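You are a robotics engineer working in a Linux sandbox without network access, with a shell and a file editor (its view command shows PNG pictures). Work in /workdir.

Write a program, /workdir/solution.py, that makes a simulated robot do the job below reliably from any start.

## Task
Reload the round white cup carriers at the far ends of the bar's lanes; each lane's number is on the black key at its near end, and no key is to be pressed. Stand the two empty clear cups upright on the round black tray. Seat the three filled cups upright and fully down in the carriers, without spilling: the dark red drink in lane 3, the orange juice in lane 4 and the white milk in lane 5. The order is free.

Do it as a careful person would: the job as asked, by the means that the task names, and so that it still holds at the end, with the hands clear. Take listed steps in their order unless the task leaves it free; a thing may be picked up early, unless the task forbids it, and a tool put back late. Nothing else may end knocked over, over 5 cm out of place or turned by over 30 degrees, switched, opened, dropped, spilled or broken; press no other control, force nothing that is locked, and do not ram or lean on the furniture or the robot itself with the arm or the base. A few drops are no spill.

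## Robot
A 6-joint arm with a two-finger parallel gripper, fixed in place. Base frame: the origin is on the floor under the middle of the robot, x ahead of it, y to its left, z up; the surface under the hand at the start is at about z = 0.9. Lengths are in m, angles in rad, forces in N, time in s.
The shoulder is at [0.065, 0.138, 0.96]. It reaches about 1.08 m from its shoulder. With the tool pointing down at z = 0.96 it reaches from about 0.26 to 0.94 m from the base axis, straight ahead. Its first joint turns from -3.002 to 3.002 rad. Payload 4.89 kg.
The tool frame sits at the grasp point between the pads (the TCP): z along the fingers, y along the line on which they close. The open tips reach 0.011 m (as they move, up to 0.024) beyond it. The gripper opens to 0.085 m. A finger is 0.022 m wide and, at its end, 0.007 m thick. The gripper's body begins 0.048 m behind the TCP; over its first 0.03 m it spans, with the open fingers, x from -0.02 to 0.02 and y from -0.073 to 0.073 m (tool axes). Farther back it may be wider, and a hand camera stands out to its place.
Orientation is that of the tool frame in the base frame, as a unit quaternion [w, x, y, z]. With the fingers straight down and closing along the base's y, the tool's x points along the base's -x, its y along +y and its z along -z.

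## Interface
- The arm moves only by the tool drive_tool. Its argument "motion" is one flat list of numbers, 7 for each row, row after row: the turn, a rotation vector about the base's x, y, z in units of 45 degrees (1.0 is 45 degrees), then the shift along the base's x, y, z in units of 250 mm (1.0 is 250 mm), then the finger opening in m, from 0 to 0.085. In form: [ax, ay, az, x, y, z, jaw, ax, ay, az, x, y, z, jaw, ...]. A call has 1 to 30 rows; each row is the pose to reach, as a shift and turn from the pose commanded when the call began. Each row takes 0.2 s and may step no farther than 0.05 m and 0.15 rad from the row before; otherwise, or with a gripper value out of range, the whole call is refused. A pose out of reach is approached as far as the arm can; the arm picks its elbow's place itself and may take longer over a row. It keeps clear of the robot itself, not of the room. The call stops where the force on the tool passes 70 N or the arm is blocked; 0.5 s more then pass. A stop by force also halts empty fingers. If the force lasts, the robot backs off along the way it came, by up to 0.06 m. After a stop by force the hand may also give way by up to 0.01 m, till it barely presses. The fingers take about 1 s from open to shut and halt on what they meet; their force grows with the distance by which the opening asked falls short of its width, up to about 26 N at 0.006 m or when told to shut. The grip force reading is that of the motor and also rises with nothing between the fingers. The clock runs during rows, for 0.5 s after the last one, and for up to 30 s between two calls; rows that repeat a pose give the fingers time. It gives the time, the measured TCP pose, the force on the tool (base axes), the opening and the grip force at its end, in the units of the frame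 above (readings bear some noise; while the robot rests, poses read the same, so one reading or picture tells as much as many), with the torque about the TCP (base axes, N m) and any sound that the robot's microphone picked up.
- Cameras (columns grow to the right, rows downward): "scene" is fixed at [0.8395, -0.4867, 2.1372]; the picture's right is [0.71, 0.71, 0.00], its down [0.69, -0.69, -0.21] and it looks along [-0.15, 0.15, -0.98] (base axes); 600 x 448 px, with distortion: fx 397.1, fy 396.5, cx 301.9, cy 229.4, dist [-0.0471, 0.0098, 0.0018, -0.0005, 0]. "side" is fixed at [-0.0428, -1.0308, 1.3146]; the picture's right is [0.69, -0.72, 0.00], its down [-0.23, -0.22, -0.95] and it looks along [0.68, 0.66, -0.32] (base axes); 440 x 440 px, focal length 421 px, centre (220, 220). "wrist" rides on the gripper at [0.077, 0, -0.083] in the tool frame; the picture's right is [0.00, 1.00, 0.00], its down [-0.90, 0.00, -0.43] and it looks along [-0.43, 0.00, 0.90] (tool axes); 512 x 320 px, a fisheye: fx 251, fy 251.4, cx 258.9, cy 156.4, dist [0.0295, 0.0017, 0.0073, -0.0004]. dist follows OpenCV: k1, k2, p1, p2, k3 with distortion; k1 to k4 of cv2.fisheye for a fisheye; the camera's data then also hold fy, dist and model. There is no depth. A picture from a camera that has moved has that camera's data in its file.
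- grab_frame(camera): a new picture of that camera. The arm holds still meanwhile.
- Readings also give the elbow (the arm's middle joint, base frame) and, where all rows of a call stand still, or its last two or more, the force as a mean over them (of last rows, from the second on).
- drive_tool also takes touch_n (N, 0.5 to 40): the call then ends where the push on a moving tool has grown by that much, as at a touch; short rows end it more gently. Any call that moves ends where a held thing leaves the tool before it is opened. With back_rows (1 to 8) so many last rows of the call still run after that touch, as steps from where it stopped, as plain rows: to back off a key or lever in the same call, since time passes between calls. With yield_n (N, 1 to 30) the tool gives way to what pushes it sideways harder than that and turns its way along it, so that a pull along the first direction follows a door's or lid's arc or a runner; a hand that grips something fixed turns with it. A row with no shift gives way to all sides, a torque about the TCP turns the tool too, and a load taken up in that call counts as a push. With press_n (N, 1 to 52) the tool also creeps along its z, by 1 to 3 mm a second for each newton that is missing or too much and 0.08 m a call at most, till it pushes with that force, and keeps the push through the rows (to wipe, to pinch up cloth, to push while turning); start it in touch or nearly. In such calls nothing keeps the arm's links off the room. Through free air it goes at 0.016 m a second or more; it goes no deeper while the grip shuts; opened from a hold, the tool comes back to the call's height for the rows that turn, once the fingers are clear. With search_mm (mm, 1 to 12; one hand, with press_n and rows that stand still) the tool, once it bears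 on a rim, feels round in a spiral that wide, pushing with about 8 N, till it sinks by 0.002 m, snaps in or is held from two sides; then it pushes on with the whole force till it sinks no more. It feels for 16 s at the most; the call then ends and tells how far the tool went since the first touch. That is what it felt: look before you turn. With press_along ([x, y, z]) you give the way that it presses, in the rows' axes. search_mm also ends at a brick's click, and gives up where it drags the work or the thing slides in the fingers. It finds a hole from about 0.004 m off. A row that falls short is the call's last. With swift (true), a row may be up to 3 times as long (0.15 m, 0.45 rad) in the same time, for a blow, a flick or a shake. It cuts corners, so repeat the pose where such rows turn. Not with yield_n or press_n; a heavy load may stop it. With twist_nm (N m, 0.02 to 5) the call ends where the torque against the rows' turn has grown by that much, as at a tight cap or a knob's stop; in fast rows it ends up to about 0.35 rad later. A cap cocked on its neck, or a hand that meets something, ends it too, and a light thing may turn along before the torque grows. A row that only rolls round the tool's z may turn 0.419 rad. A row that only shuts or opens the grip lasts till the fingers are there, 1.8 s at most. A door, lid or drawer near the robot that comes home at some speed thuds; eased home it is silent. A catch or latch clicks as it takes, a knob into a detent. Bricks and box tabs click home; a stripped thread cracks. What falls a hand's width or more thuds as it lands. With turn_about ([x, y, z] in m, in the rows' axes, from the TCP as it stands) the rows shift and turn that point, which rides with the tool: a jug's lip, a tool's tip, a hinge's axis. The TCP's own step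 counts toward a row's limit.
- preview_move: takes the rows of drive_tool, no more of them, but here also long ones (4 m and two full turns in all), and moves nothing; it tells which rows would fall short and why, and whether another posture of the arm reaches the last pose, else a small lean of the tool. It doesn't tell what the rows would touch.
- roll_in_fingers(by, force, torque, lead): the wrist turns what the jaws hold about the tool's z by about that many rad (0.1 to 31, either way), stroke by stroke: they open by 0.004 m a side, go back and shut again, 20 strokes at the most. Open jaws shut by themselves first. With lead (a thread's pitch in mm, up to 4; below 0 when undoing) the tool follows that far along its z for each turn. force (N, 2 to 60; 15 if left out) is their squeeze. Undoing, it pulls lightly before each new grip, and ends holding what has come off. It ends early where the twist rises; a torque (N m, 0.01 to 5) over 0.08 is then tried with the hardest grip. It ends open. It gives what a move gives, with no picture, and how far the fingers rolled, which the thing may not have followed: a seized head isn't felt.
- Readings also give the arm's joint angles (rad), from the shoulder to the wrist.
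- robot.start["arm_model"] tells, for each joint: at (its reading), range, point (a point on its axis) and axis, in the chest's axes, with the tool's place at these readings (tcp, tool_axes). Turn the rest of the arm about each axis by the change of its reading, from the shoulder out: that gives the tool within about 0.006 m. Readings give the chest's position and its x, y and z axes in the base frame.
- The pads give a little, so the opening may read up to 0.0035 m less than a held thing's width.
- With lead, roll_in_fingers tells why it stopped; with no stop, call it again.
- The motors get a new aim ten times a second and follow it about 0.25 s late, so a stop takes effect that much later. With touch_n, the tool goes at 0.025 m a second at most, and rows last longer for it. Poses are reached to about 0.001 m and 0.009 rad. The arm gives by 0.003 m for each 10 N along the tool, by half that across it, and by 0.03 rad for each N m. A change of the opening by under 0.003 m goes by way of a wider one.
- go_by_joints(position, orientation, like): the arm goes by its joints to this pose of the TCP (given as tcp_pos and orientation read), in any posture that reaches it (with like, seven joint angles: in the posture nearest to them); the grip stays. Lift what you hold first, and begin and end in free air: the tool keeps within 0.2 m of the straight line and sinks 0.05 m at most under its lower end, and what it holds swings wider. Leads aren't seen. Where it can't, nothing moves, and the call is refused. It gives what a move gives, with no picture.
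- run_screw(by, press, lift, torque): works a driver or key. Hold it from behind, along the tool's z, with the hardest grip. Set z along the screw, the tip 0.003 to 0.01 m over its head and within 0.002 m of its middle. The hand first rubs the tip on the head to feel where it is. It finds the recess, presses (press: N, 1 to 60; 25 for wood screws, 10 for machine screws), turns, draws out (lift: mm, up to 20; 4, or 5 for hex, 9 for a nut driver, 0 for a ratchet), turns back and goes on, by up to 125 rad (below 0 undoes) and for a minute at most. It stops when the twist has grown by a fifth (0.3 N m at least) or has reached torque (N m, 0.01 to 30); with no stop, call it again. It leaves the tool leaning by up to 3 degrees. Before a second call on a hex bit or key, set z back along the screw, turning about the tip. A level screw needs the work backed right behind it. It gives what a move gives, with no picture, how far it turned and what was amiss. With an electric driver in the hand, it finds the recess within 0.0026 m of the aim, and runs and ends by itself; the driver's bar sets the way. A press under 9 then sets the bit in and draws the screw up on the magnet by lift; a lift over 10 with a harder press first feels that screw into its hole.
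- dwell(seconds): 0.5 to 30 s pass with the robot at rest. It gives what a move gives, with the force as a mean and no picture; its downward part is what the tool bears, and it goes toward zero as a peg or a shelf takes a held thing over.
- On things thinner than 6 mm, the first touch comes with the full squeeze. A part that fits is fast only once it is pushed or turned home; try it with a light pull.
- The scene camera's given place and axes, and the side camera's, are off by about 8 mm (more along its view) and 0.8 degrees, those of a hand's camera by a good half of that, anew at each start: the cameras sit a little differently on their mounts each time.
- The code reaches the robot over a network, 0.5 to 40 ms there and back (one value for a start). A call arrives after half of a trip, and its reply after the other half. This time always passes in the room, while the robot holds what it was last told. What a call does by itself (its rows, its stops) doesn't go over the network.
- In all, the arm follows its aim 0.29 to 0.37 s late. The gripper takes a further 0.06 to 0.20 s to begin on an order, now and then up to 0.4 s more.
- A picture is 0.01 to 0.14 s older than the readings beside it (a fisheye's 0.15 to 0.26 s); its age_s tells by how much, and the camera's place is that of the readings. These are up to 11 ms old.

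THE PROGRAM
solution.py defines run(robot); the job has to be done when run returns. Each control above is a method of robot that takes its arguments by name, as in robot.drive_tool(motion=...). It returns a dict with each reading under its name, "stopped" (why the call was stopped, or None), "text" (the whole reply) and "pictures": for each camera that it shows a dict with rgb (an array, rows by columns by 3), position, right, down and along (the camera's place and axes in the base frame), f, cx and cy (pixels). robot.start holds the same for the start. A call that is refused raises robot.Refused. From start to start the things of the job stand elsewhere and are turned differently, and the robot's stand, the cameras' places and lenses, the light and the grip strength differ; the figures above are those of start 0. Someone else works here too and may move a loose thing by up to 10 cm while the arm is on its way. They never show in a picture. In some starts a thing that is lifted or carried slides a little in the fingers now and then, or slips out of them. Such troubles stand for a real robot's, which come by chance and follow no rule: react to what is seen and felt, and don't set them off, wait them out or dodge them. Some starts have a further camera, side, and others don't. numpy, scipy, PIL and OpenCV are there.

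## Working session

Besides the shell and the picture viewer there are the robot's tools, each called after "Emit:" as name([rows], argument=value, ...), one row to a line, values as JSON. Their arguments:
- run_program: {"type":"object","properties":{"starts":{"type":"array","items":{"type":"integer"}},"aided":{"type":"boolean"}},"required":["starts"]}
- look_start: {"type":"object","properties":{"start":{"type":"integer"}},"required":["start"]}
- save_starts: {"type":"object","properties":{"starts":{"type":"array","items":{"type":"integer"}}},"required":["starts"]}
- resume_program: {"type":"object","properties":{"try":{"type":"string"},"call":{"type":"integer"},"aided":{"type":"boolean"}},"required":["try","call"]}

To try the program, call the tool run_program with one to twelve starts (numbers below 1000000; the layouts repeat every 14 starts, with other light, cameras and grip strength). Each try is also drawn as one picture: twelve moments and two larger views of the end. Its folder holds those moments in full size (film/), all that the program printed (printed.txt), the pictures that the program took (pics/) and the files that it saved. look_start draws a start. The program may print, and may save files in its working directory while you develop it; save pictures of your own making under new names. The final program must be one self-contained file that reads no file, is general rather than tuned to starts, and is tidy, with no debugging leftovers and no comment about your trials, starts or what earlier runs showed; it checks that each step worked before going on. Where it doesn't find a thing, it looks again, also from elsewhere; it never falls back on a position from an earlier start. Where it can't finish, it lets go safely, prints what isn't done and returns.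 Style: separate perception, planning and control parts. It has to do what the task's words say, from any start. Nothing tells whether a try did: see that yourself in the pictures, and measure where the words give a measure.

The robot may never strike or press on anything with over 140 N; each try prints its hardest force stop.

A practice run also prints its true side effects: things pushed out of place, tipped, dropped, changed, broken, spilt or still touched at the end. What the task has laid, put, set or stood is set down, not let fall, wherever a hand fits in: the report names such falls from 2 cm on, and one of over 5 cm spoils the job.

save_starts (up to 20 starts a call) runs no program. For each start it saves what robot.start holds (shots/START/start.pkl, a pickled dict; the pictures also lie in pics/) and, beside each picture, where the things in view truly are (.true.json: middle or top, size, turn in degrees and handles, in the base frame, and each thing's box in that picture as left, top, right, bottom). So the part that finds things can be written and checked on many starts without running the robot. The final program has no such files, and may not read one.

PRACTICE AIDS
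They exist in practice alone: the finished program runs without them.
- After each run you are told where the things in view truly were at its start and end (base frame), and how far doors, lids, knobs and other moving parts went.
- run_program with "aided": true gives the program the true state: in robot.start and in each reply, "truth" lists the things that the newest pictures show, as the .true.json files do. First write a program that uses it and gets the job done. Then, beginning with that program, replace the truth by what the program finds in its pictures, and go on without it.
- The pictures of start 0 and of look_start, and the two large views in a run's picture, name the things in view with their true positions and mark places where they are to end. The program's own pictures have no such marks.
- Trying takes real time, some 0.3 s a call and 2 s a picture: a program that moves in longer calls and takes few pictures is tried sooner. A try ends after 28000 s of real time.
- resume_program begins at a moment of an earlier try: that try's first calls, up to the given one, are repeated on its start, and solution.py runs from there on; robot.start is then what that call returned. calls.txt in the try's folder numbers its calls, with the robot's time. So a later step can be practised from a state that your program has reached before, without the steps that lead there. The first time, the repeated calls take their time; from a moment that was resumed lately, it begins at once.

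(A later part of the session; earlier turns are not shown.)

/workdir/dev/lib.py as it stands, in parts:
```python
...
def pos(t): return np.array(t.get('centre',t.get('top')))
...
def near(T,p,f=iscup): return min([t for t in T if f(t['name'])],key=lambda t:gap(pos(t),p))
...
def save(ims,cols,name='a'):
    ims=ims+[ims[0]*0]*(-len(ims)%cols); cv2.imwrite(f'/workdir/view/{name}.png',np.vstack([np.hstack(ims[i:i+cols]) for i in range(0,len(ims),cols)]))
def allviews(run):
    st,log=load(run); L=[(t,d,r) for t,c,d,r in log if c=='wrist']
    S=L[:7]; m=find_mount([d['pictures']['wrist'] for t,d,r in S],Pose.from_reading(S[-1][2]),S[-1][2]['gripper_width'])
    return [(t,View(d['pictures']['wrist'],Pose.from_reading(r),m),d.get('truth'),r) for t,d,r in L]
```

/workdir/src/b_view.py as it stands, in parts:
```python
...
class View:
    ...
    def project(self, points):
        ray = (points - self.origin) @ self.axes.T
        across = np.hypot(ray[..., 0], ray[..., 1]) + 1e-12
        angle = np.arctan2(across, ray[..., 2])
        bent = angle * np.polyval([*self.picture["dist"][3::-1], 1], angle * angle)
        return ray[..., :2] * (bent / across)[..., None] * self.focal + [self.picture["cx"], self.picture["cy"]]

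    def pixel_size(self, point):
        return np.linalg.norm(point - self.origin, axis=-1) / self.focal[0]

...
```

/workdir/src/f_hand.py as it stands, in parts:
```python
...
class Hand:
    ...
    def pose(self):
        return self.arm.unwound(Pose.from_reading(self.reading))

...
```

```bash
cd /workdir; ls runs; ls runs/013_start4; cat runs/013_start4/trace.txt | cut -c1-220 | sed -n 1,140p
```

```text
002_start0
003_start3
003_start7
003_start9
004_start3
004_start7
005_start1
005_start10
005_start11
005_start4
005_start5
005_start8
006_start4
006_start8
007_start4
008_start4
009_start4
010_start0
010_start1
010_start2
010_start3
010_start4
010_start5
010_start6
011_start0
011_start8
012_start0
012_start8
013_start0
013_start4
013_start8
014_start0
014_start11
014_start3
014_start4
014_start8
014_start9
calls.txt
film
film.png
log.pkl
moves.txt
pics
printed.txt
solution.py
trace.txt
28.7 7 find_mount tour [ 0.007  -0.0023  0.0071 -0.002 ]
28.7 7 find_tray survey [ 0.5   -0.57   0.904]
38.5 8 key [ 0.35  -0.132  0.907] [(0.89, 5), (0.81, 6)]
38.5 8 counter_edge read_keys [ 0.293  -0.1321  0.9   ]
46.2 9 key [0.342 0.16  0.907] [(0.86, 4), (0.79, 8)]
53.5 10 key [0.346 0.438 0.907] [(0.91, 3), (0.8, 8)]
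66.8 11 fit_carrier find_carrier [ 1.0112 -0.0497  0.896 ] 0.54
66.8 11 note_cups [0.34] None [ 1.011  -0.0502  0.8967] lean 0.0 err [-1.  -0.2  0.7] true tilt 0
74.9 12 fit_carrier find_carrier [1.0042 0.22   0.896 ] 0.61
74.9 12 note_cups [0.23] None [1.0052 0.2197 0.8953] lean 0.0 err [ 0.2 -0.3 -0.7] true tilt 0
82.7 13 fit_carrier find_carrier [0.9939 0.4762 0.896 ] 0.71
82.7 13 note_cups [0.18] 
100.4 14 note_cups [0.49, 0.07] orange juice [ 0.9133 -0.5278  0.8993] lean 0.0 err [ 1.3  0.2 -0.7] true tilt 0
102.8 15 note_cups [0.54, 0.12] milk [ 0.9426 -0.4088  0.9005] lean 0.0 err [-0.4  0.2  0.5] true tilt 0
106.9 16 note_cups [0.39] red drink [ 0.5529 -0.277   0.8995] lean 0.0 err [-0.1  0.  -0.5] true tilt 0
118.3 17 fit_carrier check_goal [0.9939 0.4764 0.896 ] 0.74
118.3 17 check_goal None [0.9938 0.4771 0.8953] lean 0.0 err [-11.2 257.1  -0.7] true tilt 0 s 0.05
131.3 18 spot_again [0.37, 0.37, 0.08, 0.07] red drink [ 0.553  -0.2765  0.8993] lean 0.0 err [ 0.   0.5 -0.7] true tilt 0
134.6 19 close_in red drink [ 0.5533 -0.2774  0.9012] lean 0.0 err [ 0.3 -0.4  1.2] true tilt 0 s 0.44
138.8 20 close_in red drink [ 0.5533 -0.2781  0.9005] lean 0.0 err [ 0.3 -1.1  0.5] true tilt 0 s 0.61
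155.3 21 cup_in_hand red drink [0.9755 0.4679 1.0092] lean 1.6 err [2.7 2.2 2.2] true tilt 9 s 0.56 F 7.0
158.6 22 cup_in_hand red drink [0.9874 0.471  0.9298] lean 1.8 err [3.3 1.5 1.8] true tilt 10 s 0.52 F 6.6
161.0 23 cup_in_hand red drink [0.9861 0.4735 0.9124] lean 2.4 err [4.  3.2 1.3] true tilt 11 s 0.61 F 7.0
171.8 26 let_go red drink [1.0063 0.4723 0.9027] lean 7.1 err [10.4  1.6 -0.6] true tilt 23 s 0.28
179.2 27 spot_again [0.23, 0.24, 0.03, 0.13, 0.05] red drink [1.0103 0.4751 0.9018] lean 7.1 err [14.4  4.4 -1.5] true tilt 23
182.6 28 close_in red drink [1.0127 0.4801 0.9014] lean 7.8 err [15.1  5.9 -2. ] true tilt 23 s 0.32
187.3 29 close_in red drink [1.0107 0.4788 0.9017] lean 8.3 err [12.8  4.1 -1.7] true tilt 23 s 0.38
197.2 30 cup_in_hand red drink [0.9864 0.4689 0.932 ] lean 1.9 err [11.6  3.  -3. ] true tilt 31 s 0.36 F 7.5
199.7 31 cup_in_hand red drink [0.9785 0.4701 0.9177] lean 0.5 err [ 5.9 -0.9  2.7] true tilt 31 s 0.40 F 7.3
210.4 34 let_go red drink [1.0055 0.4774 0.9019] lean 5.3 err [12.9  1.2 -2.3] true tilt 29 s 0.26
224.6 35 find_tray check_tray [ 0.49  -0.57   0.904]
230.2 36 spot_again [0.29, 0.29, 0.14, 0.05, 0.04] None [ 1.0099 -0.0496  0.899 ] lean 0.0 err [-2.1  0.4  3. ] true tilt 0
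233.5 37 close_in None [ 1.0118 -0.0498  0.8965] lean 0.0 err [-0.2  0.2  0.5] true tilt 0 s 0.35
237.6 38 close_in None [ 1.0114 -0.0507  0.8965] lean 0.0 err [-0.6 -0.7  0.5] true tilt 0 s 0.51
252.7 38 STOP call 119 stopped in row 13: the held thing left the tool; t [] [0.8134, -0.3759, 1.0651] [0.8, -0.3, -0.2] 0.0
256.7 39 lying [0.34, 0.34, 0.12, 0.15, 0.11, 0.31, 0.12, 0.11] ('None [ 0.8114 -0.3111  0.9295] lean 85.2 err [-0.6 -1.3  2. ] true tilt 84', 137)
273.6 40 right_cup None [ 0.8117 -0.3118  0.9255] lean 83.7 err [ 0.1 -1.7 -1. ] true tilt 84 s 0.28
276.2 41 close_in None [ 0.8125 -0.3122  0.9263] lean 84.8 err [ 0.9 -2.1 -1. ] true tilt 84 s 0.25
280.5 42 close_in None [ 0.8138 -0.315   0.925 ] lean 83.0 err [ 4.1 -3.2 -1. ] true tilt 84 s 0.20
289.2 43 right_cup None [ 0.8126 -0.3127  0.925 ] lean 83.7 err [ 1.1 -2.7 -1.5] true tilt 84 s 0.32
291.7 44 close_in None [ 0.8127 -0.3131  0.9253] lean 84.1 err [ 1.3 -2.8 -1.5] true tilt 84 s 0.28
295.8 45 close_in None [ 0.8147 -0.3174  0.9243] lean 83.4 err [ 6.1 -4.5 -2. ] true tilt 84 s 0.20
304.5 46 right_cup None [ 0.8124 -0.3131  0.925 ] lean 83.7 err [ 0.9 -3.  -1.5] true tilt 84 s 0.32
306.9 47 close_in None [ 0.8125 -0.3126  0.926 ] lean 84.5 err [ 1.1 -2.3 -1. ] true tilt 84 s 0.28
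311.0 48 close_in None [ 0.8151 -0.3153  0.9255] lean 83.8 err [ 5.2 -3.6 -1. ] true tilt 84 s 0.21
319.8 49 right_cup None [ 0.8128 -0.3129  0.925 ] lean 83.7 err [ 1.3 -2.8 -1.5] true tilt 84 s 0.32
322.3 50 close_in None [ 0.8125 -0.3129  0.9255] lean 84.1 err [ 1.1 -2.7 -1.2] true tilt 84 s 0.28
326.4 51 close_in None [ 0.816  -0.3158  0.9248] lean 83.4 err [ 6.3 -4.  -1.5] true tilt 84 s 0.19
335.3 52 right_cup None [ 0.8126 -0.3124  0.9255] lean 84.1 err [ 0.9 -2.5 -1.2] true tilt 84 s 0.33
337.7 53 close_in None [ 0.8129 -0.3126  0.9258] lean 84.5 err [ 1.3 -2.5 -1.2] true tilt 84 s 0.29
341.8 54 close_in None [ 0.8117 -0.3169  0.9246] lean 82.7 err [ 3.5 -3.8 -1.2] true tilt 84 s 0.19
350.5 55 right_cup None [ 0.813  -0.3129  0.9248] lean 83.7 err [ 1.5 -2.8 -1.7] true tilt 84 s 0.32
353.0 56 close_in None [ 0.8123 -0.3129  0.9255] lean 84.1 err [ 0.9 -2.7 -1.2] true tilt 84 s 0.26
357.1 57 close_in None [ 0.816  -0.3134  0.925 ] lean 82.7 err [ 4.8 -3.  -0.8] true tilt 84 s 0.20
366.3 58 right_cup None [ 0.8125 -0.3128  0.9258] lean 84.5 err [ 0.9 -2.7 -1.2] true tilt 84 s 0.32
368.7 59 close_in None [ 0.8125 -0.3129  0.9258] lean 84.5 err [ 1.1 -2.7 -1.2] true tilt 84 s 0.26
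372.9 60 close_in None [ 0.8157 -0.3158  0.925 ] lean 83.4 err [ 6.  -4.  -1.2] true tilt 84 s 0.22
382.0 61 right_cup None [ 0.8128 -0.3127  0.925 ] lean 83.7 err [ 1.3 -2.7 -1.5] true tilt 84 s 0.33
384.5 62 close_in None [ 0.8121 -0.3118  0.9258] lean 84.5 err [ 0.5 -1.7 -1.2] true tilt 84 s 0.25
388.6 63 close_in None [ 0.8145 -0.3141  0.9255] lean 82.7 err [ 4.5 -2.7 -0.2] true tilt 84 s 0.19
397.5 64 right_cup None [ 0.8126 -0.3127  0.9253] lean 84.1 err [ 1.1 -2.7 -1.5] true tilt 84 s 0.34
399.9 65 close_in None [ 0.8125 -0.3126  0.9258] lean 84.5 err [ 1.1 -2.3 -1.2] true tilt 84 s 0.28
404.1 66 close_in None [ 0.8139 -0.3142  0.9238] lean 81.6 err [ 3.7 -3.  -1.2] true tilt 84 s 0.19
422.5 67 fit_carrier check_goal [ 1.0114 -0.0496  0.896 ] 0.76
422.5 67 check_goal None [ 1.0082 -0.0487  0.896 ] lean 0.0 err [   3.2 -268.7    0. ] true tilt 0 s 0.04
428.1 68 spot_again [0.53, 0.53, 0.47] milk [ 0.9424 -0.4084  0.9011] lean 0.0 err [-0.6  0.6  1.1] true tilt 0 | orange juice [ 0.9129 -0.5287  0.897 ] lean 0.0 err [ 0.9 -0.7 -3. ] true tilt 0
431.3 69 close_in milk [ 0.9431 -0.4094  0.9002] lean 0.0 err [ 0.1 -0.4  0.2] true tilt 0 s 0.49
435.5 70 close_in milk [ 0.943  -0.4099  0.9007] lean 0.0 err [ 0.  -0.9  0.7] true tilt 0 s 0.63
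450.3 71 cup_in_hand milk [ 1.0137 -0.0521  1.0068] lean 1.5 err [ 0.1 -1.1  0.8] true tilt 0 s 0.59 F 11.7
453.4 72 cup_in_hand milk [ 1.007  -0.0495  0.9305] lean 2.1 err [-0.5 -1.   0.5] true tilt 1 s 0.57 F 11.8
455.9 73 cup_in_hand milk [ 1.0136 -0.0477  0.912 ] lean 2.5 err [ 0.3 -0.9 -0. ] true tilt 3 s 0.62 F 11.2
468.2 76 let_go milk [ 1.0107 -0.0511  0.8965] lean 2.9 err [-0.3 -1.   0.5] true tilt 0 s 0.46
477.1 77 find_tray check_tray [ 0.495 -0.57   0.904]
485.3 78 spot_again [0.23, 0.23, 0.07, 0.1, 0.09] None [1.0035 0.2197 0.8983] lean 0.0 err [-1.5 -0.3  2.3] true tilt 0
488.6 79 close_in None [1.0047 0.2198 0.896 ] lean 0.0 err [-0.3 -0.2 -0. ] true tilt 0 s 0.22
492.6 80 close_in None [1.0048 0.2193 0.8965] lean 0.0 err [-0.2 -0.7  0.5] true tilt 0 s 0.42
514.5 81 cup_in_hand None [ 0.4313 -0.5953  1.0057] lean 3.6 err [ 0.2 -1.  -1.4] true tilt 3 s 0.86 F 11.1
514.5 81 find_tray check_tray [ 0.5   -0.565  0.904]
517.5 82 cup_in_hand None [ 0.429  -0.5938  0.939 ] lean 0.4 err [-0.3 -0.8 -1. ] true tilt 1 s 0.88 F 11.0
519.9 83 cup_in_hand None [ 0.4289 -0.5938  0.9211] lean 0.4 err [-0.4 -0.8 -0.9] true tilt 1 s 0.89 F 11.0
531.6 86 let_go None [ 0.4294 -0.5927  0.9021] lean 0.8 err [ 0.4 -0.3 -1.9] true tilt 0 s 0.99
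546.0 87 fit_carrier check_goal [1.0039 0.2204 0.896 ] 0.76
546.0 87 check_goal None [1.0016 0.2201 0.8945] lean 0.0 err [  12.6 -254.9   -9.5] true tilt 29 s 0.06
553.5 88 spot_again [0.49, 0.49] orange juice [ 0.9132 -0.528   0.8991] lean 0.0 err [ 1.2 -0.  -0.9] true tilt 0
556.6 89 close_in orange juice [ 0.9121 -0.5284  0.9005] lean 0.0 err [ 0.1 -0.4  0.5] true tilt 0 s 0.51
560.8 90 close_in orange juice [ 0.9122 -0.5288  0.9002] lean 0.0 err [ 0.2 -0.8  0.2] true tilt 0 s 0.57
576.9 91 cup_in_hand orange juice [1.0045 0.222  1.0083] lean 0.2 err [0.5 0.1 1.3] true tilt 2 s 0.59 F 9.9
580.1 92 cup_in_hand orange juice [1.0043 0.217  0.9298] lean 3.0 err [-0.3 -0.9  0.7] true tilt 2 s 0.60 F 10.7
582.6 93 cup_in_hand orange juice [1.0038 0.223  0.9119] lean 2.2 err [ 0.9 -0.6 -0.1] true tilt 2 s 0.52 F 9.5
594.6 96 let_go orange juice [1.0024 0.2204 0.8962] lean 1.3 err [ 0.2 -0.2  0.2] true tilt 0 s 0.32
600.9 97 spot_again [0.17, 0.16, 0.04, 0.05, 0.06] None [0.994  0.4758 0.8948] lean 0.0 err [ 5.   0.8 -9.2] true tilt 29
604.8 98 spot_again [0.27, 0.27, 0.06, 0.09, 0.1] orange juice [1.0032 0.2206 0.8962] lean 0.0 err [0.2 0.6 0.2] true tilt 0
608.2 99 spot_again [0.35, 0.35, 0.13, 0.05, 0.06] milk [ 1.0108 -0.0466  0.8965] lean 0.0 err [-0.2  1.4  0.5] true tilt 0
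614.9 100 find_tray check_tray [ 0.49  -0.565  0.904]
614.9 100 spot_again [1.04, 1.01, 0.07, 0.05, 0.17] None [ 0.4295 -0.5928  0.9029] lean 0.0 err [ 0.5  0.2 -1.1] true tilt 0
627.5 101 spot_again [0.14, 0.08, 0.04, 0.15, 0.02] None [0.9935 0.4716 0.8975] lean 0.0 err [ 4.5 -3.4 -6.5] true tilt 29
630.1 102 spot_again [0.19, 0.18, 0.23, 0.12, 0.04] milk [0.9905 0.6445 0.9002] lean 0.0 err [  1.5 169.5  -3.8] true tilt 29 | None [0.9953 0.4756 0.8942] lean 0.0 err [ 6.3  0.6 -9.8] true tilt 29
633.0 103 spot_again [0.21, 0.17, 0.22, 0.19] None [0.937  0.4408 0.8996] lean 0.0 err [-52.  -34.2  -4.4] true tilt 29 | None [0.9924 0.4698 0.8966] lean 0.0 err [ 3.4 -5.2 -7.4] true tilt 29
636.0 104 spot_again [0.17, 0.13, 0.11, 0.07, 0.02] None [0.9921 0.4763 0.8956] lean 0.0 err [ 3.1  1.3 -8.4] true tilt 29
639.4 105 spot_again [0.18, 0.11, 0.03, 0.18] None [1.002  0.2212 0.8967] lean 0.0 err [-1.   1.2  0.7] true tilt 0
642.6 106 spot_again [0.01, 0.12, 0.15, 0.09] 
646.2 107 spot_again [0.0, 0.05, 0.09, 0.05, 0.04] 
650.8 108 spot_again [0.33, 0.11, 0.12, 0.04] orange juice [1.0035 0.2209 0.8982] lean 0.0 err [0.5 0.9 2.2] true tilt 0
654.8 109 spot_again [0.27, 0.27, 0.09, 0.08, 0.1] orange juice [1.0045 0.2212 0.8939] lean 0.0 err [ 1.5  1.2 -2.1] true tilt 0
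658.4 110 spot_again [0.34, 0.34, 0.12, 0.1, 0.04] milk [ 1.0107 -0.0467  0.8965] lean 0.0 err [-0.3  1.3  0.5] true tilt 0
664.9 111 find_tray check_tray [ 0.49  -0.565  0.904]
664.9 111 spot_again [0.98, 1.0, 0.08, 0.06, 0.15] None [ 0.4294 -0.5925  0.9025] lean 0.0 err [ 0.4  0.5 -1.5] true tilt 0
692.8 118 find_mount tour [ 0.0068 -0.0025  0.0069 -0.0044]
702.6 119 note_cups [0.1, 0.2, 0.08, 0.02] 
705.5 120 note_cups [0.08, 0.06] 
716.8 121 note_cups [0.8, 0.08, 0.1, 0.05] None [ 0.4296 -0.5936  0.9008] lean 0.0 err [ 0.6 -0.6 -3.2] true tilt 0
719.6 122 note_cups [0.09, 0.04, 0.06] 
725.9 123 note_cups [0.35, 0.08, 0.02] orange juice [1.0032 0.2209 0.8956] lean 0.0 err [ 0.2  0.9 -0.4] true tilt 0
730.9 124 note_cups [0.53] milk [ 1.0095 -0.0481  0.8977] lean 0.0 err [-1.5 -0.1  1.7] true tilt 0
737.7 125 note_cups [0.26] orange juice [1.0008 0.2201 0.8988] lean 0.0 err [-2.2  0.1  2.8] true tilt 0
744.9 126 note_cups [0.22] None [0.9941 0.4746 0.8953] lean 0.0 err [ 5.1 -0.4 -8.7] true tilt 29
777.5 135 find_mount tour [ 0.0066 -0.0026  0.0074 -0.0032]
796.6 136 note_cups [0.2, 0.03] 
802.0 137 note_cups [0.03, 0.05, 0.02] 
807.3 138 note_cups [0.91, 0.1, 0.07, 0.05] None [ 0.4301 -0.5932  0.9008] lean 0.0 err [ 1.1 -0.2 -3.2] true tilt 0
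817.6 139 note_cups [0.09, 0.04] 
828.4 140 note_cups [0.55] milk [ 1.0098 -0.0476  0.8972] lean 0.0 err [-1.2  0.4  1.2] true tilt 0
835.2 141 note_cups [0.23] orange juice [1.0032 0.2209 0.896 ] lean 0.0 err [0.2 0.9 0. ] true tilt 0
842.5 142 note_cups [0.2] None [0.9971 0.4715 0.8943] lean 0.0 err [ 8.1 -3.5 -9.7] true tilt 29
848.1 143 spot_again [0.31, 0.31, 0.06, 0.02, 0.07] orange juice [1.0044 0.222  0.8939] lean 0.0 err [ 1.4  2.  -2.1] true tilt 0
851.6 144 spot_again [0.39, 0.39, 0.13, 0.03, 0.07] milk [ 1.0114 -0.0465  0.8949] lean 0.0 err [ 0.4  1.5 -1.1] true tilt 0
858.2 145 find_tray check_tray [ 0.49  -0.565  0.904]
858.2 145 spot_again [1.05, 1.05, 0.09, 0.04, 0.17] None [ 0.4301 -0.5927  0.9017] lean 0.0 err [ 1.1  0.3 -2.3] true tilt 0
858.2 145 END real 1841 cpu 99
```

```bash
cd /workdir; cat > dev/t22.py <<'E'
from lib import *
for run in ['013_start0','013_start4','013_start8']:
    V=allviews(run)
    for i,(t,v,T,r) in enumerate(V):
        if ('cup_in_hand' in t or 'let_go' in t or 'close_in' in t) and T:
            c=near(T,v.pose.p)
            print(run,i,t,c['name'],pos(c),c['tilt'],v.pose.p,np.degrees([v.pose.azimuth,v.pose.tilt,v.pose.lean]),r['grip_force'],r['gripper_width'],r['wrist_torque'])
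print(c)
E
cd dev; python3 t22.py | cut -c1-230
```

```text
013_start0 18 pick_upright/close_in cup of red drink [ 0.711 -0.558  0.941] 0 [ 0.665 -0.532  1.01 ] [-28.238  41.905   0.034] 0.0 0.0851 [0.02, 0.02, 0.0]
013_start0 19 pick_upright/close_in cup of red drink [ 0.711 -0.558  0.941] 0 [ 0.71  -0.556  0.958] [-28.882  41.74   -0.018] 0.1 0.0851 [-0.01, 0.01, 0.0]
013_start0 20 set_down/cup_in_hand cup of red drink [0.993 0.376 1.047] 3 [0.991 0.374 1.064] [33.866 41.662  0.057] 11.4 0.07 [-0.01, -0.03, -0.03]
013_start0 21 set_down/cup_in_hand cup of red drink [0.994 0.376 0.973] 3 [0.992 0.374 0.99 ] [33.836 41.57   0.997] 12.0 0.07 [0.0, -0.01, 0.01]
013_start0 22 set_down/cup_in_hand cup of red drink [0.992 0.374 0.953] 3 [0.989 0.372 0.97 ] [33.787 41.217  0.346] 12.0 0.07 [0.05, 0.01, -0.03]
013_start0 23 set_down/let_go cup of red drink [0.995 0.378 0.937] 0 [0.989 0.375 0.959] [33.738 41.442  1.456] 0.1 0.0852 [0.04, 0.02, 0.01]
013_start0 24 set_down/let_go cup of red drink [0.995 0.378 0.937] 0 [0.951 0.348 1.013] [33.841 41.431  1.417] 0.0 0.0852 [-0.02, 0.04, -0.02]
013_start0 25 set_down/let_go cup of red drink [0.995 0.378 0.937] 0 [0.909 0.317 1.072] [33.738 41.442  1.456] 0.1 0.0852 [0.02, 0.0, 0.0]
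013_start0 28 pick_upright/close_in plastic cup [1.005 0.12  0.937] 0 [0.956 0.104 1.006] [19.236 41.945  0.022] 0.0 0.0852 [0.0, -0.01, 0.0]
013_start0 29 pick_upright/close_in plastic cup [1.005 0.12  0.937] 0 [0.999 0.119 0.955] [19.236 41.945  0.022] 0.1 0.0852 [-0.03, 0.01, 0.03]
013_start0 30 set_down/cup_in_hand plastic cup [ 0.361 -0.55   1.05 ] 0 [ 0.358 -0.547  1.068] [-49.451  42.327   0.279] 6.8 0.0694 [-0.02, -0.02, -0.01]
013_start0 31 set_down/cup_in_hand plastic cup [ 0.372 -0.553  0.983] 1 [ 0.37  -0.549  1.   ] [-48.665  42.895  -1.534] 6.4 0.0694 [0.01, -0.02, 0.05]
013_start0 32 set_down/cup_in_hand plastic cup [ 0.374 -0.553  0.961] 1 [ 0.372 -0.55   0.979] [-48.144  42.267  -1.599] 7.6 0.0694 [-0.03, -0.04, -0.03]
013_start0 33 set_down/let_go plastic cup [ 0.372 -0.554  0.945] 0 [ 0.37  -0.551  0.963] [-48.519  42.38   -1.018] 0.0 0.0852 [0.01, 0.02, -0.04]
013_start0 34 set_down/let_go plastic cup [ 0.372 -0.554  0.945] 0 [ 0.34  -0.514  1.014] [-48.519  42.38   -1.018] 0.1 0.0852 [0.0, 0.05, 0.0]
013_start0 35 set_down/let_go plastic cup [ 0.372 -0.554  0.945] 0 [ 0.305 -0.474  1.075] [-48.519  42.38   -1.018] 0.0 0.0852 [0.04, 0.0, 0.02]
013_start0 38 pick_upright/close_in plastic cup [ 0.802 -0.671  0.941] 0 [ 0.76  -0.647  1.009] [-29.856  42.233  -0.145] 0.1 0.0852 [0.02, -0.03, 0.02]
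013_start0 39 pick_upright/close_in plastic cup [ 0.802 -0.671  0.941] 0 [ 0.8   -0.669  0.958] [-30.204  42.138  -0.043] 0.0 0.0852 [0.0, 0.0, -0.01]
013_start0 40 set_down/cup_in_hand plastic cup [1.003 0.119 1.051] 0 [1.    0.119 1.067] [19.083 42.04  -0.061] 6.8 0.0693 [0.04, -0.02, -0.02]
013_start0 41 set_down/cup_in_hand plastic cup [1.003 0.12  0.972] 1 [1.    0.119 0.988] [19.621 41.793  0.399] 6.8 0.0693 [0.0, 0.02, 0.01]
013_start0 42 set_down/cup_in_hand plastic cup [1.003 0.119 0.955] 2 [1.    0.119 0.971] [19.065 40.326 -0.875] 7.5 0.0693 [0.03, 0.01, 0.02]
013_start0 43 set_down/let_go plastic cup [1.003 0.12  0.937] 0 [1.    0.119 0.954] [19.069 40.407 -0.153] 0.1 0.0851 [0.03, 0.03, -0.02]
013_start0 44 set_down/let_go plastic cup [1.003 0.12  0.937] 0 [0.959 0.104 1.007] [19.08  40.552 -0.178] 0.1 0.0851 [0.02, -0.02, 0.0]
013_start0 45 set_down/let_go plastic cup [1.003 0.12  0.937] 0 [0.908 0.088 1.068] [19.08  40.552 -0.178] 0.0 0.0851 [-0.02, -0.02, 0.0]
013_start0 48 pick_upright/close_in plastic cup [ 1.012 -0.15   0.937] 0 [ 0.961 -0.15   1.004] [ 2.83  41.837  0.022] 0.0 0.0851 [-0.01, -0.03, 0.01]
013_start0 49 pick_upright/close_in plastic cup [ 1.012 -0.15   0.937] 0 [ 1.007 -0.151  0.954] [ 3.448 41.73   0.035] 0.0 0.0851 [0.0, 0.02, 0.01]
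013_start0 50 set_down/cup_in_hand plastic cup [ 0.462 -0.466  1.031] 9 [ 0.456 -0.46   1.063] [-37.167  42.076  -0.468] 8.6 0.0699 [0.01, 0.01, 0.02]
013_start0 51 set_down/cup_in_hand plastic cup [ 0.462 -0.468  0.964] 11 [ 0.457 -0.461  0.996] [-37.54   41.106  -3.23 ] 8.9 0.0699 [0.01, 0.04, -0.01]
013_start0 52 set_down/cup_in_hand plastic cup [ 0.457 -0.463  0.964] 1 [ 0.446 -0.454  0.995] [-37.308  51.558   0.01 ] 8.9 0.0699 [0.01, 0.01, -0.01]
013_start0 53 set_down/let_go plastic cup [ 0.455 -0.465  0.945] 0 [ 0.446 -0.456  0.976] [-37.453  51.575  -0.04 ] 0.0 0.085 [0.0, -0.01, 0.0]
013_start0 54 set_down/let_go plastic cup [ 0.455 -0.465  0.945] 0 [ 0.403 -0.422  1.021] [-37.357  51.266   0.073] 0.1 0.085 [0.01, -0.01, -0.04]
013_start0 55 set_down/let_go plastic cup [ 0.455 -0.465  0.945] 0 [ 0.353 -0.384  1.071] [-37.357  51.266   0.073] 0.0 0.085 [-0.04, 0.0, 0.02]
013_start0 58 pick_upright/close_in plastic cup [ 0.872 -0.5    0.941] 0 [ 0.825 -0.484  1.011] [-19.469  41.887  -0.316] 0.1 0.085 [-0.01, -0.01, 0.02]
013_start0 59 pick_upright/close_in plastic cup [ 0.872 -0.5    0.941] 0 [ 0.869 -0.498  0.958] [-19.457  42.077   0.084] 0.0 0.085 [0.02, 0.02, 0.01]
013_start0 60 set_down/cup_in_hand plastic cup [ 1.011 -0.148  1.047] 1 [ 1.006 -0.148  1.063] [ 2.872 42.095  0.123] 5.8 0.069 [0.02, -0.01, 0.02]
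013_start0 61 set_down/cup_in_hand plastic cup [ 1.009 -0.15   0.976] 5 [ 1.006 -0.151  0.992] [ 2.787 37.804 -0.349] 5.8 0.069 [0.02, 0.03, 0.02]
013_start0 62 set_down/cup_in_hand plastic cup [ 1.01  -0.15   0.955] 6 [ 1.006 -0.15   0.972] [ 3.395 37.532 -2.123] 6.5 0.069 [-0.02, 0.01, 0.01]
013_start0 63 set_down/let_go plastic cup [ 1.015 -0.151  0.937] 0 [ 1.006 -0.151  0.96 ] [ 3.103 37.524 -2.628] 0.1 0.085 [0.03, 0.01, 0.02]
013_start0 64 set_down/let_go plastic cup [ 1.015 -0.151  0.937] 0 [ 0.963 -0.151  1.018] [ 3.103 37.524 -2.628] 0.1 0.085 [-0.02, -0.03, 0.03]
013_start0 65 set_down/let_go plastic cup [ 1.015 -0.151  0.937] 0 [ 0.915 -0.151  1.079] [ 3.103 37.524 -2.628] 0.1 0.085 [-0.01, 0.03, 0.0]
013_start4 18 pick_upright/close_in cup of red drink [ 0.553 -0.277  0.941] 0 [ 0.501 -0.261  1.007] [-17.147  45.941  -0.099] 0.1 0.0853 [0.01, 0.03, -0.01]
013_start4 19 pick_upright/close_in cup of red drink [ 0.553 -0.277  0.941] 0 [ 0.551 -0.276  0.958] [-17.535  45.942   0.189] 0.1 0.0853 [-0.02, 0.0, 0.04]
013_start4 20 set_down/cup_in_hand cup of red drink [0.972 0.465 1.048] 9 [0.973 0.467 1.067] [38.835 46.059 -0.008] 7.0 0.0715 [-0.01, -0.01, 0.02]
013_start4 21 set_down/cup_in_hand cup of red drink [0.983 0.47  0.969] 10 [0.984 0.471 0.988] [38.768 44.499  0.046] 6.6 0.0715 [0.01, 0.0, 0.01]
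013_start4 22 set_down/cup_in_hand cup of red drink [0.981 0.469 0.952] 11 [0.983 0.471 0.971] [39.116 43.987  1.399] 7.0 0.0715 [-0.02, 0.01, 0.0]
013_start4 23 set_down/let_go cup of red drink [0.992 0.474 0.944] 23 [0.993 0.476 0.963] [33.045 41.321  1.365] 0.1 0.0853 [0.02, 0.01, -0.03]
013_start4 24 set_down/let_go cup of red drink [0.992 0.474 0.944] 23 [0.954 0.45  1.016] [33.045 41.321  1.365] 0.2 0.0853 [-0.02, -0.02, -0.01]
013_start4 25 set_down/let_go cup of red drink [0.992 0.474 0.944] 23 [0.911 0.42  1.075] [33.045 41.321  1.365] 0.1 0.0853 [0.0, -0.02, -0.01]
013_start4 27 pick_upright/close_in cup of red drink [0.992 0.474 0.944] 23 [0.961 0.445 1.005] [38.624 49.999 -0.098] 0.1 0.0853 [0.0, 0.04, -0.03]
013_start4 28 pick_upright/close_in cup of red drink [0.992 0.474 0.944] 23 [1.002 0.478 0.959] [38.624 49.999 -0.098] 0.1 0.0853 [0.01, 0.01, -0.03]
013_start4 29 set_down/cup_in_hand cup of red drink [0.974 0.467 0.976] 31 [0.984 0.469 0.991] [38.933 42.799  4.369] 7.5 0.0719 [0.01, -0.04, -0.02]
013_start4 30 set_down/cup_in_hand cup of red drink [0.973 0.471 0.956] 31 [0.982 0.472 0.97 ] [33.326 43.35   6.207] 7.3 0.0719 [-0.04, -0.02, -0.02]
013_start4 31 set_down/let_go cup of red drink [0.989 0.475 0.945] 29 [0.997 0.478 0.961] [32.899 43.682  6.279] 0.1 0.0851 [-0.01, 0.02, 0.0]
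013_start4 32 set_down/let_go cup of red drink [0.989 0.475 0.945] 29 [0.959 0.447 1.011] [32.899 43.682  6.279] 0.0 0.0851 [-0.01, -0.01, 0.03]
013_start4 33 set_down/let_go cup of red drink [0.989 0.475 0.945] 29 [0.916 0.411 1.069] [32.899 43.682  6.279] 0.2 0.0851 [0.0, 0.02, -0.02]
013_start4 36 pick_upright/close_in plastic cup [ 1.012 -0.05   0.937] 0 [ 0.961 -0.058  1.005] [ 8.89  42.091 -0.224] 0.0 0.0851 [0.01, 0.01, 0.0]
013_start4 37 pick_upright/close_in plastic cup [ 1.012 -0.05   0.937] 0 [ 1.009 -0.049  0.954] [ 8.89  42.091 -0.224] 0.2 0.0851 [-0.01, -0.02, 0.01]
013_start4 40 right_cup/close_in plastic cup [ 0.782 -0.282  0.931] 84 [ 0.742 -0.246  0.992] [137.119 -34.277   0.044] 0.2 0.0852 [0.03, -0.01, -0.01]
013_start4 41 right_cup/close_in plastic cup [ 0.782 -0.282  0.931] 84 [ 0.77  -0.273  0.934] [137.181 -33.767   0.127] 0.2 0.0852 [0.01, -0.01, 0.02]
013_start4 43 right_cup/close_in plastic cup [ 0.782 -0.282  0.931] 84 [ 0.743 -0.246  0.992] [136.455 -34.132  -0.116] 0.0 0.0852 [-0.01, -0.01, 0.03]
013_start4 44 right_cup/close_in plastic cup [ 0.782 -0.282  0.931] 84 [ 0.772 -0.272  0.935] [136.395 -34.002   0.444] 0.1 0.0852 [-0.01, -0.03, 0.01]
013_start4 46 right_cup/close_in plastic cup [ 0.782 -0.282  0.931] 84 [ 0.743 -0.247  0.992] [135.905 -34.226  -0.063] 0.0 0.0852 [0.04, -0.01, 0.01]
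013_start4 47 right_cup/close_in plastic cup [ 0.782 -0.282  0.931] 84 [ 0.772 -0.273  0.935] [135.905 -34.226  -0.063] 0.1 0.0852 [-0.01, 0.0, -0.02]
013_start4 49 right_cup/close_in plastic cup [ 0.782 -0.282  0.931] 84 [ 0.744 -0.247  0.992] [136.349 -34.152   0.23 ] 0.0 0.0852 [0.0, 0.01, -0.02]
013_start4 50 right_cup/close_in plastic cup [ 0.782 -0.282  0.931] 84 [ 0.771 -0.272  0.934] [136.301 -33.621   0.171] 0.1 0.0852 [0.05, 0.0, -0.02]
013_start4 52 right_cup/close_in plastic cup [ 0.782 -0.282  0.931] 84 [ 0.742 -0.247  0.992] [135.734 -33.95    0.131] 0.1 0.0852 [0.01, -0.01, -0.01]
013_start4 53 right_cup/close_in plastic cup [ 0.782 -0.282  0.931] 84 [ 0.772 -0.273  0.936] [136.248 -33.853  -0.313] 0.0 0.0852 [0.01, -0.03, 0.02]
013_start4 55 right_cup/close_in plastic cup [ 0.782 -0.282  0.931] 84 [ 0.744 -0.248  0.994] [136.792 -34.005  -0.346] 0.0 0.0852 [0.0, -0.04, 0.01]
013_start4 56 right_cup/close_in plastic cup [ 0.782 -0.282  0.931] 84 [ 0.77  -0.272  0.933] [136.631 -33.861   0.182] 0.0 0.0852 [-0.02, 0.0, -0.03]
013_start4 58 right_cup/close_in plastic cup [ 0.782 -0.282  0.931] 84 [ 0.743 -0.247  0.993] [135.694 -33.854  -0.103] 0.0 0.0852 [-0.04, 0.01, 0.01]
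013_start4 59 right_cup/close_in plastic cup [ 0.782 -0.282  0.931] 84 [ 0.772 -0.273  0.934] [136.186 -33.935  -0.109] 0.1 0.0852 [-0.04, -0.04, -0.04]
013_start4 61 right_cup/close_in plastic cup [ 0.782 -0.282  0.931] 84 [ 0.744 -0.246  0.992] [136.112 -34.294   0.491] 0.1 0.0852 [-0.03, 0.01, 0.03]
013_start4 62 right_cup/close_in plastic cup [ 0.782 -0.282  0.931] 84 [ 0.77  -0.272  0.934] [136.202 -33.7    -0.015] 0.0 0.0852 [-0.02, -0.01, -0.02]
013_start4 64 right_cup/close_in plastic cup [ 0.782 -0.282  0.931] 84 [ 0.743 -0.247  0.992] [136.705 -33.882  -0.062] 0.1 0.0852 [-0.01, -0.02, -0.03]
013_start4 65 right_cup/close_in plastic cup [ 0.782 -0.282  0.931] 84 [ 0.771 -0.273  0.935] [136.12  -34.352  -0.041] 0.0 0.0852 [0.0, 0.0, 0.02]
013_start4 68 pick_upright/close_in plastic cup [ 0.943 -0.409  0.941] 0 [ 0.894 -0.391  1.01 ] [-18.966  41.878  -0.267] 0.0 0.0852 [0.01, 0.01, 0.02]
013_start4 69 pick_upright/close_in plastic cup [ 0.943 -0.409  0.941] 0 [ 0.942 -0.409  0.958] [-19.002  42.005   0.272] 0.0 0.0852 [-0.02, -0.01, -0.03]
013_start4 70 set_down/cup_in_hand plastic cup [ 1.013 -0.05   1.047] 0 [ 1.009 -0.051  1.066] [ 9.09  41.985  0.321] 11.7 0.0696 [-0.01, 0.02, 0.04]
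013_start4 71 set_down/cup_in_hand plastic cup [ 1.009 -0.048  0.971] 1 [ 1.006 -0.049  0.99 ] [ 9.072 41.615  1.588] 11.8 0.0692 [-0.02, 0.05, -0.02]
013_start4 72 set_down/cup_in_hand plastic cup [ 1.012 -0.048  0.953] 3 [ 1.008 -0.05   0.971] [ 9.084 43.785  2.292] 11.2 0.0692 [0.05, 0.01, 0.0]
013_start4 73 set_down/let_go plastic cup [ 1.011 -0.048  0.937] 0 [ 1.008 -0.05   0.956] [ 9.082 41.566  0.973] 0.0 0.0853 [0.01, -0.01, 0.03]
013_start4 74 set_down/let_go plastic cup [ 1.011 -0.048  0.937] 0 [ 0.961 -0.059  1.008] [ 9.082 41.566  0.973] 0.1 0.0853 [0.03, -0.01, 0.01]
013_start4 75 set_down/let_go plastic cup [ 1.011 -0.048  0.937] 0 [ 0.91  -0.069  1.068] [ 9.082 41.566  0.973] 0.0 0.0853 [0.02, -0.01, 0.0]
013_start4 78 pick_upright/close_in plastic cup [1.005 0.22  0.937] 0 [0.96  0.2   1.006] [25.224 41.775  0.016] 0.0 0.0853 [-0.02, 0.02, -0.01]
013_start4 79 pick_upright/close_in plastic cup [1.005 0.22  0.937] 0 [1.001 0.218 0.953] [25.224 41.775  0.016] 0.2 0.0853 [0.0, -0.02, 0.04]
013_start4 80 set_down/cup_in_hand plastic cup [ 0.433 -0.596  1.048] 3 [ 0.429 -0.592  1.066] [-46.24   41.892  -0.221] 11.1 0.0669 [0.03, -0.02, 0.01]
013_start4 81 set_down/cup_in_hand plastic cup [ 0.429 -0.593  0.981] 1 [ 0.423 -0.588  0.998] [-46.259  45.686   0.056] 11.0 0.0669 [-0.02, -0.01, -0.03]
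013_start4 82 set_down/cup_in_hand plastic cup [ 0.429 -0.593  0.963] 1 [ 0.423 -0.588  0.98 ] [-46.259  45.686   0.056] 11.0 0.0669 [-0.01, 0.01, 0.01]
013_start4 83 set_down/let_go plastic cup [ 0.429 -0.593  0.945] 0 [ 0.423 -0.587  0.963] [-46.139  45.569  -0.435] 0.1 0.0849 [0.0, 0.0, -0.03]
013_start4 84 set_down/let_go plastic cup [ 0.429 -0.593  0.945] 0 [ 0.388 -0.551  1.012] [-45.855  45.285  -0.536] 0.2 0.0849 [-0.03, 0.0, 0.0]
013_start4 85 set_down/let_go plastic cup [ 0.429 -0.593  0.945] 0 [ 0.35  -0.51   1.068] [-45.855  45.285  -0.536] 0.0 0.0849 [0.02, 0.0, 0.0]
013_start4 88 pick_upright/close_in plastic cup [ 0.912 -0.528  0.941] 0 [ 0.866 -0.512  1.011] [-19.603  42.088   0.019] 0.0 0.0849 [-0.02, 0.04, 0.01]
013_start4 89 pick_upright/close_in plastic cup [ 0.912 -0.528  0.941] 0 [ 0.909 -0.527  0.958] [-19.603  42.088   0.019] 0.1 0.0849 [-0.01, -0.03, -0.03]
013_start4 90 set_down/cup_in_hand plastic cup [1.004 0.222 1.048] 2 [1.    0.22  1.067] [25.318 41.967  0.193] 9.9 0.0695 [-0.04, 0.02, -0.01]
013_start4 91 set_down/cup_in_hand plastic cup [1.005 0.22  0.97 ] 2 [1.001 0.219 0.988] [25.318 41.967  0.193] 10.7 0.0695 [-0.02, 0.02, 0.01]
013_start4 92 set_down/cup_in_hand plastic cup [1.003 0.222 0.953] 2 [0.999 0.219 0.97 ] [24.875 44.003  2.702] 9.5 0.0695 [0.01, 0.02, -0.03]
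013_start4 93 set_down/let_go plastic cup [1.003 0.22  0.937] 0 [0.999 0.218 0.955] [24.822 43.484  0.549] 0.2 0.0849 [0.0, -0.01, 0.02]
013_start4 94 set_down/let_go plastic cup [1.003 0.22  0.937] 0 [0.956 0.198 1.006] [24.822 43.484  0.549] 0.1 0.0849 [-0.01, -0.02, 0.04]
013_start4 95 set_down/let_go plastic cup [1.003 0.22  0.937] 0 [0.905 0.175 1.063] [24.822 43.484  0.549] 0.0 0.0849 [0.03, 0.0, -0.05]
013_start8 18 pick_upright/close_in cup of red drink [ 0.56  -0.457  0.941] 0 [ 0.516 -0.432  1.01 ] [-30.454  41.795  -0.161] 0.0 0.0855 [0.0, 0.01, 0.04]
013_start8 19 pick_upright/close_in cup of red drink [ 0.56  -0.457  0.941] 0 [ 0.558 -0.457  0.957] [-30.387  42.231   0.179] 0.2 0.0855 [0.0, 0.03, -0.03]
013_start8 20 set_down/cup_in_hand cup of red drink [0.993 0.326 1.044] 9 [0.991 0.324 1.065] [31.131 42.403 -0.262] 9.6 0.0705 [-0.03, 0.0, 0.02]
013_start8 21 set_down/cup_in_hand cup of red drink [0.993 0.323 0.972] 9 [0.99  0.322 0.993] [31.078 42.294  0.298] 9.5 0.0705 [-0.02, 0.01, -0.04]
013_start8 22 set_down/cup_in_hand cup of red drink [0.991 0.325 0.951] 9 [0.989 0.323 0.972] [31.097 42.043  0.743] 9.3 0.0705 [0.01, -0.02, 0.0]
013_start8 23 set_down/let_go cup of red drink [0.996 0.326 0.942] 12 [0.99  0.323 0.965] [31.657 44.239  3.647] 0.0 0.0852 [0.02, -0.01, 0.04]
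013_start8 24 set_down/let_go cup of red drink [0.996 0.326 0.942] 12 [0.95  0.295 1.015] [31.657 44.239  3.647] 0.1 0.0852 [-0.02, -0.02, -0.01]
013_start8 25 set_down/let_go cup of red drink [0.996 0.326 0.942] 12 [0.904 0.263 1.072] [31.657 44.239  3.647] 0.0 0.0852 [-0.03, -0.02, -0.02]
013_start8 27 pick_upright/close_in cup of red drink [0.996 0.326 0.942] 12 [0.957 0.299 1.012] [31.215 42.112  0.041] 0.0 0.0852 [-0.02, -0.01, -0.01]
013_start8 28 pick_upright/close_in cup of red drink [0.996 0.326 0.942] 12 [0.998 0.324 0.96 ] [31.215 42.112  0.041] 0.0 0.0852 [-0.01, 0.01, 0.04]
013_start8 29 set_down/cup_in_hand cup of red drink [0.995 0.328 0.972] 1 [0.992 0.325 0.991] [31.38  52.546 -4.732] 10.4 0.0708 [-0.03, 0.0, 0.03]
013_start8 30 set_down/cup_in_hand cup of red drink [0.995 0.326 0.95 ] 3 [0.992 0.323 0.969] [30.98  51.024 -6.44 ] 10.1 0.0708 [-0.02, 0.0, 0.02]
013_start8 31 set_down/let_go cup of red drink [0.994 0.325 0.937] 0 [0.991 0.322 0.956] [31.597 50.919 -5.927] 0.0 0.0851 [0.01, 0.01, -0.02]
013_start8 32 set_down/let_go cup of red drink [0.994 0.325 0.937] 0 [0.943 0.297 1.   ] [31.45  50.912 -5.981] 0.0 0.0851 [0.02, 0.02, -0.02]
013_start8 33 set_down/let_go cup of red drink [0.994 0.325 0.937] 0 [0.885 0.268 1.05 ] [31.597 50.919 -5.927] 0.0 0.0851 [-0.04, 0.02, 0.01]
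013_start8 36 pick_upright/close_in plastic cup [1.005 0.07  0.937] 0 [0.958 0.054 1.007] [16.162 41.791  0.107] 0.0 0.0851 [-0.04, -0.01, -0.02]
013_start8 37 pick_upright/close_in plastic cup [1.005 0.07  0.937] 0 [1.002 0.069 0.953] [16.337 42.017 -0.116] 0.1 0.0851 [0.01, -0.01, 0.0]
013_start8 38 set_down/cup_in_hand plastic cup [ 0.526 -0.767  1.046] 1 [ 0.524 -0.763  1.064] [-46.456  41.998  -0.364] 7.0 0.0703 [-0.03, -0.02, -0.01]
013_start8 39 set_down/cup_in_hand plastic cup [ 0.528 -0.78   0.981] 1 [ 0.526 -0.777  0.999] [-47.405  41.942  -0.822] 8.1 0.0703 [-0.01, 0.03, 0.01]
013_start8 40 set_down/cup_in_hand plastic cup [ 0.527 -0.78   0.961] 1 [ 0.524 -0.776  0.979] [-46.935  42.494  -0.76 ] 7.5 0.0703 [0.02, 0.02, 0.0]
013_start8 41 set_down/let_go plastic cup [ 0.527 -0.78   0.945] 0 [ 0.525 -0.777  0.964] [-47.048  42.381  -0.764] 0.0 0.0849 [-0.01, 0.02, 0.02]
013_start8 42 set_down/let_go plastic cup [ 0.527 -0.78   0.945] 0 [ 0.493 -0.743  1.016] [-47.048  42.381  -0.764] 0.1 0.0849 [0.0, 0.0, -0.01]
013_start8 43 set_down/let_go plastic cup [ 0.527 -0.78   0.945] 0 [ 0.457 -0.703  1.075] [-47.048  42.381  -0.764] 0.0 0.0849 [-0.04, -0.03, 0.0]
013_start8 46 pick_upright/close_in plastic cup [ 0.865 -0.539  0.941] 0 [ 0.821 -0.522  1.009] [-21.965  41.888   0.014] 0.1 0.0849 [-0.01, -0.01, -0.03]
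013_start8 47 pick_upright/close_in plastic cup [ 0.865 -0.539  0.941] 0 [ 0.861 -0.539  0.959] [-21.965  41.888   0.014] 0.1 0.0849 [0.01, 0.01, 0.01]
013_start8 48 set_down/cup_in_hand plastic cup [1.007 0.07  1.047] 3 [1.001 0.069 1.065] [16.075 41.867 -0.12 ] 8.2 0.0696 [0.0, -0.03, 0.01]
013_start8 49 set_down/cup_in_hand plastic cup [1.005 0.07  0.971] 3 [0.999 0.068 0.99 ] [16.561 42.404 -0.256] 7.9 0.0696 [0.04, 0.0, -0.03]
013_start8 50 set_down/cup_in_hand plastic cup [1.005 0.07  0.952] 1 [0.999 0.068 0.97 ] [15.983 44.472 -0.079] 8.0 0.0696 [0.01, -0.01, -0.01]
013_start8 51 set_down/let_go plastic cup [1.004 0.07  0.937] 0 [0.998 0.068 0.954] [16.502 45.131 -0.136] 0.1 0.0851 [0.01, 0.01, 0.01]
013_start8 52 set_down/let_go plastic cup [1.004 0.07  0.937] 0 [0.951 0.053 1.004] [16.502 45.131 -0.136] 0.1 0.0851 [0.04, -0.01, 0.02]
013_start8 53 set_down/let_go plastic cup [1.004 0.07  0.937] 0 [0.896 0.038 1.061] [16.502 45.131 -0.136] 0.2 0.0851 [-0.03, 0.0, -0.02]
013_start8 56 pick_upright/close_in plastic cup [ 1.012 -0.2    0.937] 0 [ 0.962 -0.201  1.006] [-0.107 41.836  0.041] 0.1 0.0851 [0.0, -0.02, 0.05]
013_start8 57 pick_upright/close_in plastic cup [ 1.012 -0.2    0.937] 0 [ 1.008 -0.2    0.955] [ 0.345 42.197 -0.379] 0.0 0.0851 [-0.01, 0.05, -0.02]
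013_start8 58 set_down/cup_in_hand plastic cup [ 0.4   -0.829  1.053] 5 [ 0.393 -0.819  1.067] [-55.997  42.424  -0.868] 8.4 0.067 [-0.01, 0.01, 0.04]
013_start8 59 set_down/cup_in_hand plastic cup [ 0.398 -0.826  0.993] 3 [ 0.392 -0.816  1.006] [-56.04   43.928  -2.694] 7.5 0.067 [0.04, 0.04, 0.0]
013_start8 60 set_down/cup_in_hand plastic cup [ 0.392 -0.825  0.969] 4 [ 0.386 -0.815  0.982] [-55.753  43.297  -1.606] 7.8 0.067 [0.0, 0.0, -0.04]
013_start8 61 set_down/let_go plastic cup [ 0.394 -0.822  0.945] 0 [ 0.389 -0.812  0.96 ] [-55.739  44.05   -2.484] 0.0 0.0851 [0.01, 0.03, 0.01]
013_start8 62 set_down/let_go plastic cup [ 0.394 -0.822  0.945] 0 [ 0.363 -0.771  1.009] [-55.739  44.05   -2.484] 0.1 0.0851 [0.03, 0.02, 0.0]
013_start8 63 set_down/let_go plastic cup [ 0.394 -0.822  0.945] 0 [ 0.334 -0.724  1.066] [-55.739  44.05   -2.484] 0.0 0.0851 [0.01, 0.03, 0.01]
013_start8 66 pick_upright/close_in plastic cup [ 0.95  -0.427  0.941] 0 [ 0.903 -0.415  1.011] [-13.676  41.916  -0.052] 0.1 0.0851 [0.03, 0.02, 0.0]
013_start8 67 pick_upright/close_in plastic cup [ 0.95  -0.427  0.941] 0 [ 0.945 -0.427  0.957] [-13.676  41.916  -0.052] 0.0 0.0851 [0.01, -0.04, 0.02]
013_start8 68 set_down/cup_in_hand plastic cup [ 1.012 -0.199  1.046] 0 [ 1.01  -0.199  1.064] [-0.066 42.198  0.148] 9.0 0.0704 [-0.01, -0.03, -0.02]
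013_start8 69 set_down/cup_in_hand plastic cup [ 1.013 -0.2    0.973] 1 [ 1.011 -0.201  0.99 ] [ 0.311 41.731  0.495] 9.6 0.0704 [-0.03, -0.06, -0.03]
013_start8 70 set_down/cup_in_hand plastic cup [ 1.012 -0.201  0.954] 1 [ 1.01  -0.201  0.971] [ 0.305 41.942 -0.485] 9.6 0.0704 [0.0, 0.02, -0.02]
013_start8 71 set_down/let_go plastic cup [ 1.011 -0.2    0.937] 0 [ 1.009 -0.2    0.954] [-0.205 41.944 -0.535] 0.1 0.085 [0.04, -0.01, 0.01]
013_start8 72 set_down/let_go plastic cup [ 1.011 -0.2    0.937] 0 [ 0.963 -0.2    1.006] [-0.205 41.944 -0.535] 0.1 0.085 [0.03, -0.01, 0.01]
013_start8 73 set_down/let_go plastic cup [ 1.011 -0.2    0.937] 0 [ 0.908 -0.199  1.065] [-0.206 42.199 -0.535] 0.1 0.085 [0.0, -0.02, 0.0]
{'name': 'plastic cup', 'centre': [1.011, -0.2, 0.937], 'size': [0.077, 0.075, 0.082], 'yaw': 53.0, 'tilt': 0, 'foot_top_z': [0.895, 0.978]}
```

```bash
cd /workdir/dev; cat > t23.py <<'E'
from lib import *
import pickle
D={r:allviews(r) for r in ['013_start0','013_start4','013_start8']}
ims=[]
for r,i in [('013_start4',19),('013_start4',22),('013_start4',29),('013_start4',24),('013_start0',59),('013_start0',62)]:
    t,v,T,rd=D[r][i]; c=near(T,v.pose.p)
    u=v.project(pos(c)+[0,0,.015]); h=0.06/v.pixel_size(pos(c)+[0,0,.04]); k=250/h
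    A=np.array([[k,0,250-k*u[0]],[0,k,250-k*u[1]]]); im=cv2.warpAffine(v.picture['rgb'][:,:,::-1],A,(500,500),flags=cv2.INTER_CUBIC)
    cv2.putText(im,f"{r} {i} tilt {c['tilt']}",(3,12),0,.45,(0,140,0),1); ims.append(im); print(c)
save(ims,3)
E
python3 t23.py
```

```text
{'name': 'cup of red drink', 'centre': [0.553, -0.277, 0.941], 'size': [0.077, 0.075, 0.082], 'yaw': 33.0, 'tilt': 0, 'foot_top_z': [0.9, 0.982]}
{'name': 'cup of red drink', 'centre': [0.981, 0.469, 0.952], 'size': [0.077, 0.075, 0.082], 'yaw': 90.0, 'tilt': 11, 'foot_top_z': [0.902, 1.002]}
{'name': 'cup of red drink', 'centre': [0.974, 0.467, 0.976], 'size': [0.077, 0.075, 0.082], 'yaw': 77.0, 'tilt': 31, 'foot_top_z': [0.913, 1.038]}
{'name': 'cup of red drink', 'centre': [0.992, 0.474, 0.944], 'size': [0.077, 0.075, 0.082], 'yaw': 73.0, 'tilt': 23, 'foot_top_z': [0.885, 1.003]}
{'name': 'plastic cup', 'centre': [0.872, -0.5, 0.941], 'size': [0.077, 0.075, 0.082], 'yaw': 60.0, 'tilt': 0, 'foot_top_z': [0.9, 0.982]}
{'name': 'plastic cup', 'centre': [1.01, -0.15, 0.955], 'size': [0.077, 0.075, 0.082], 'yaw': 86.0, 'tilt': 6, 'foot_top_z': [0.909, 1.002]}
```

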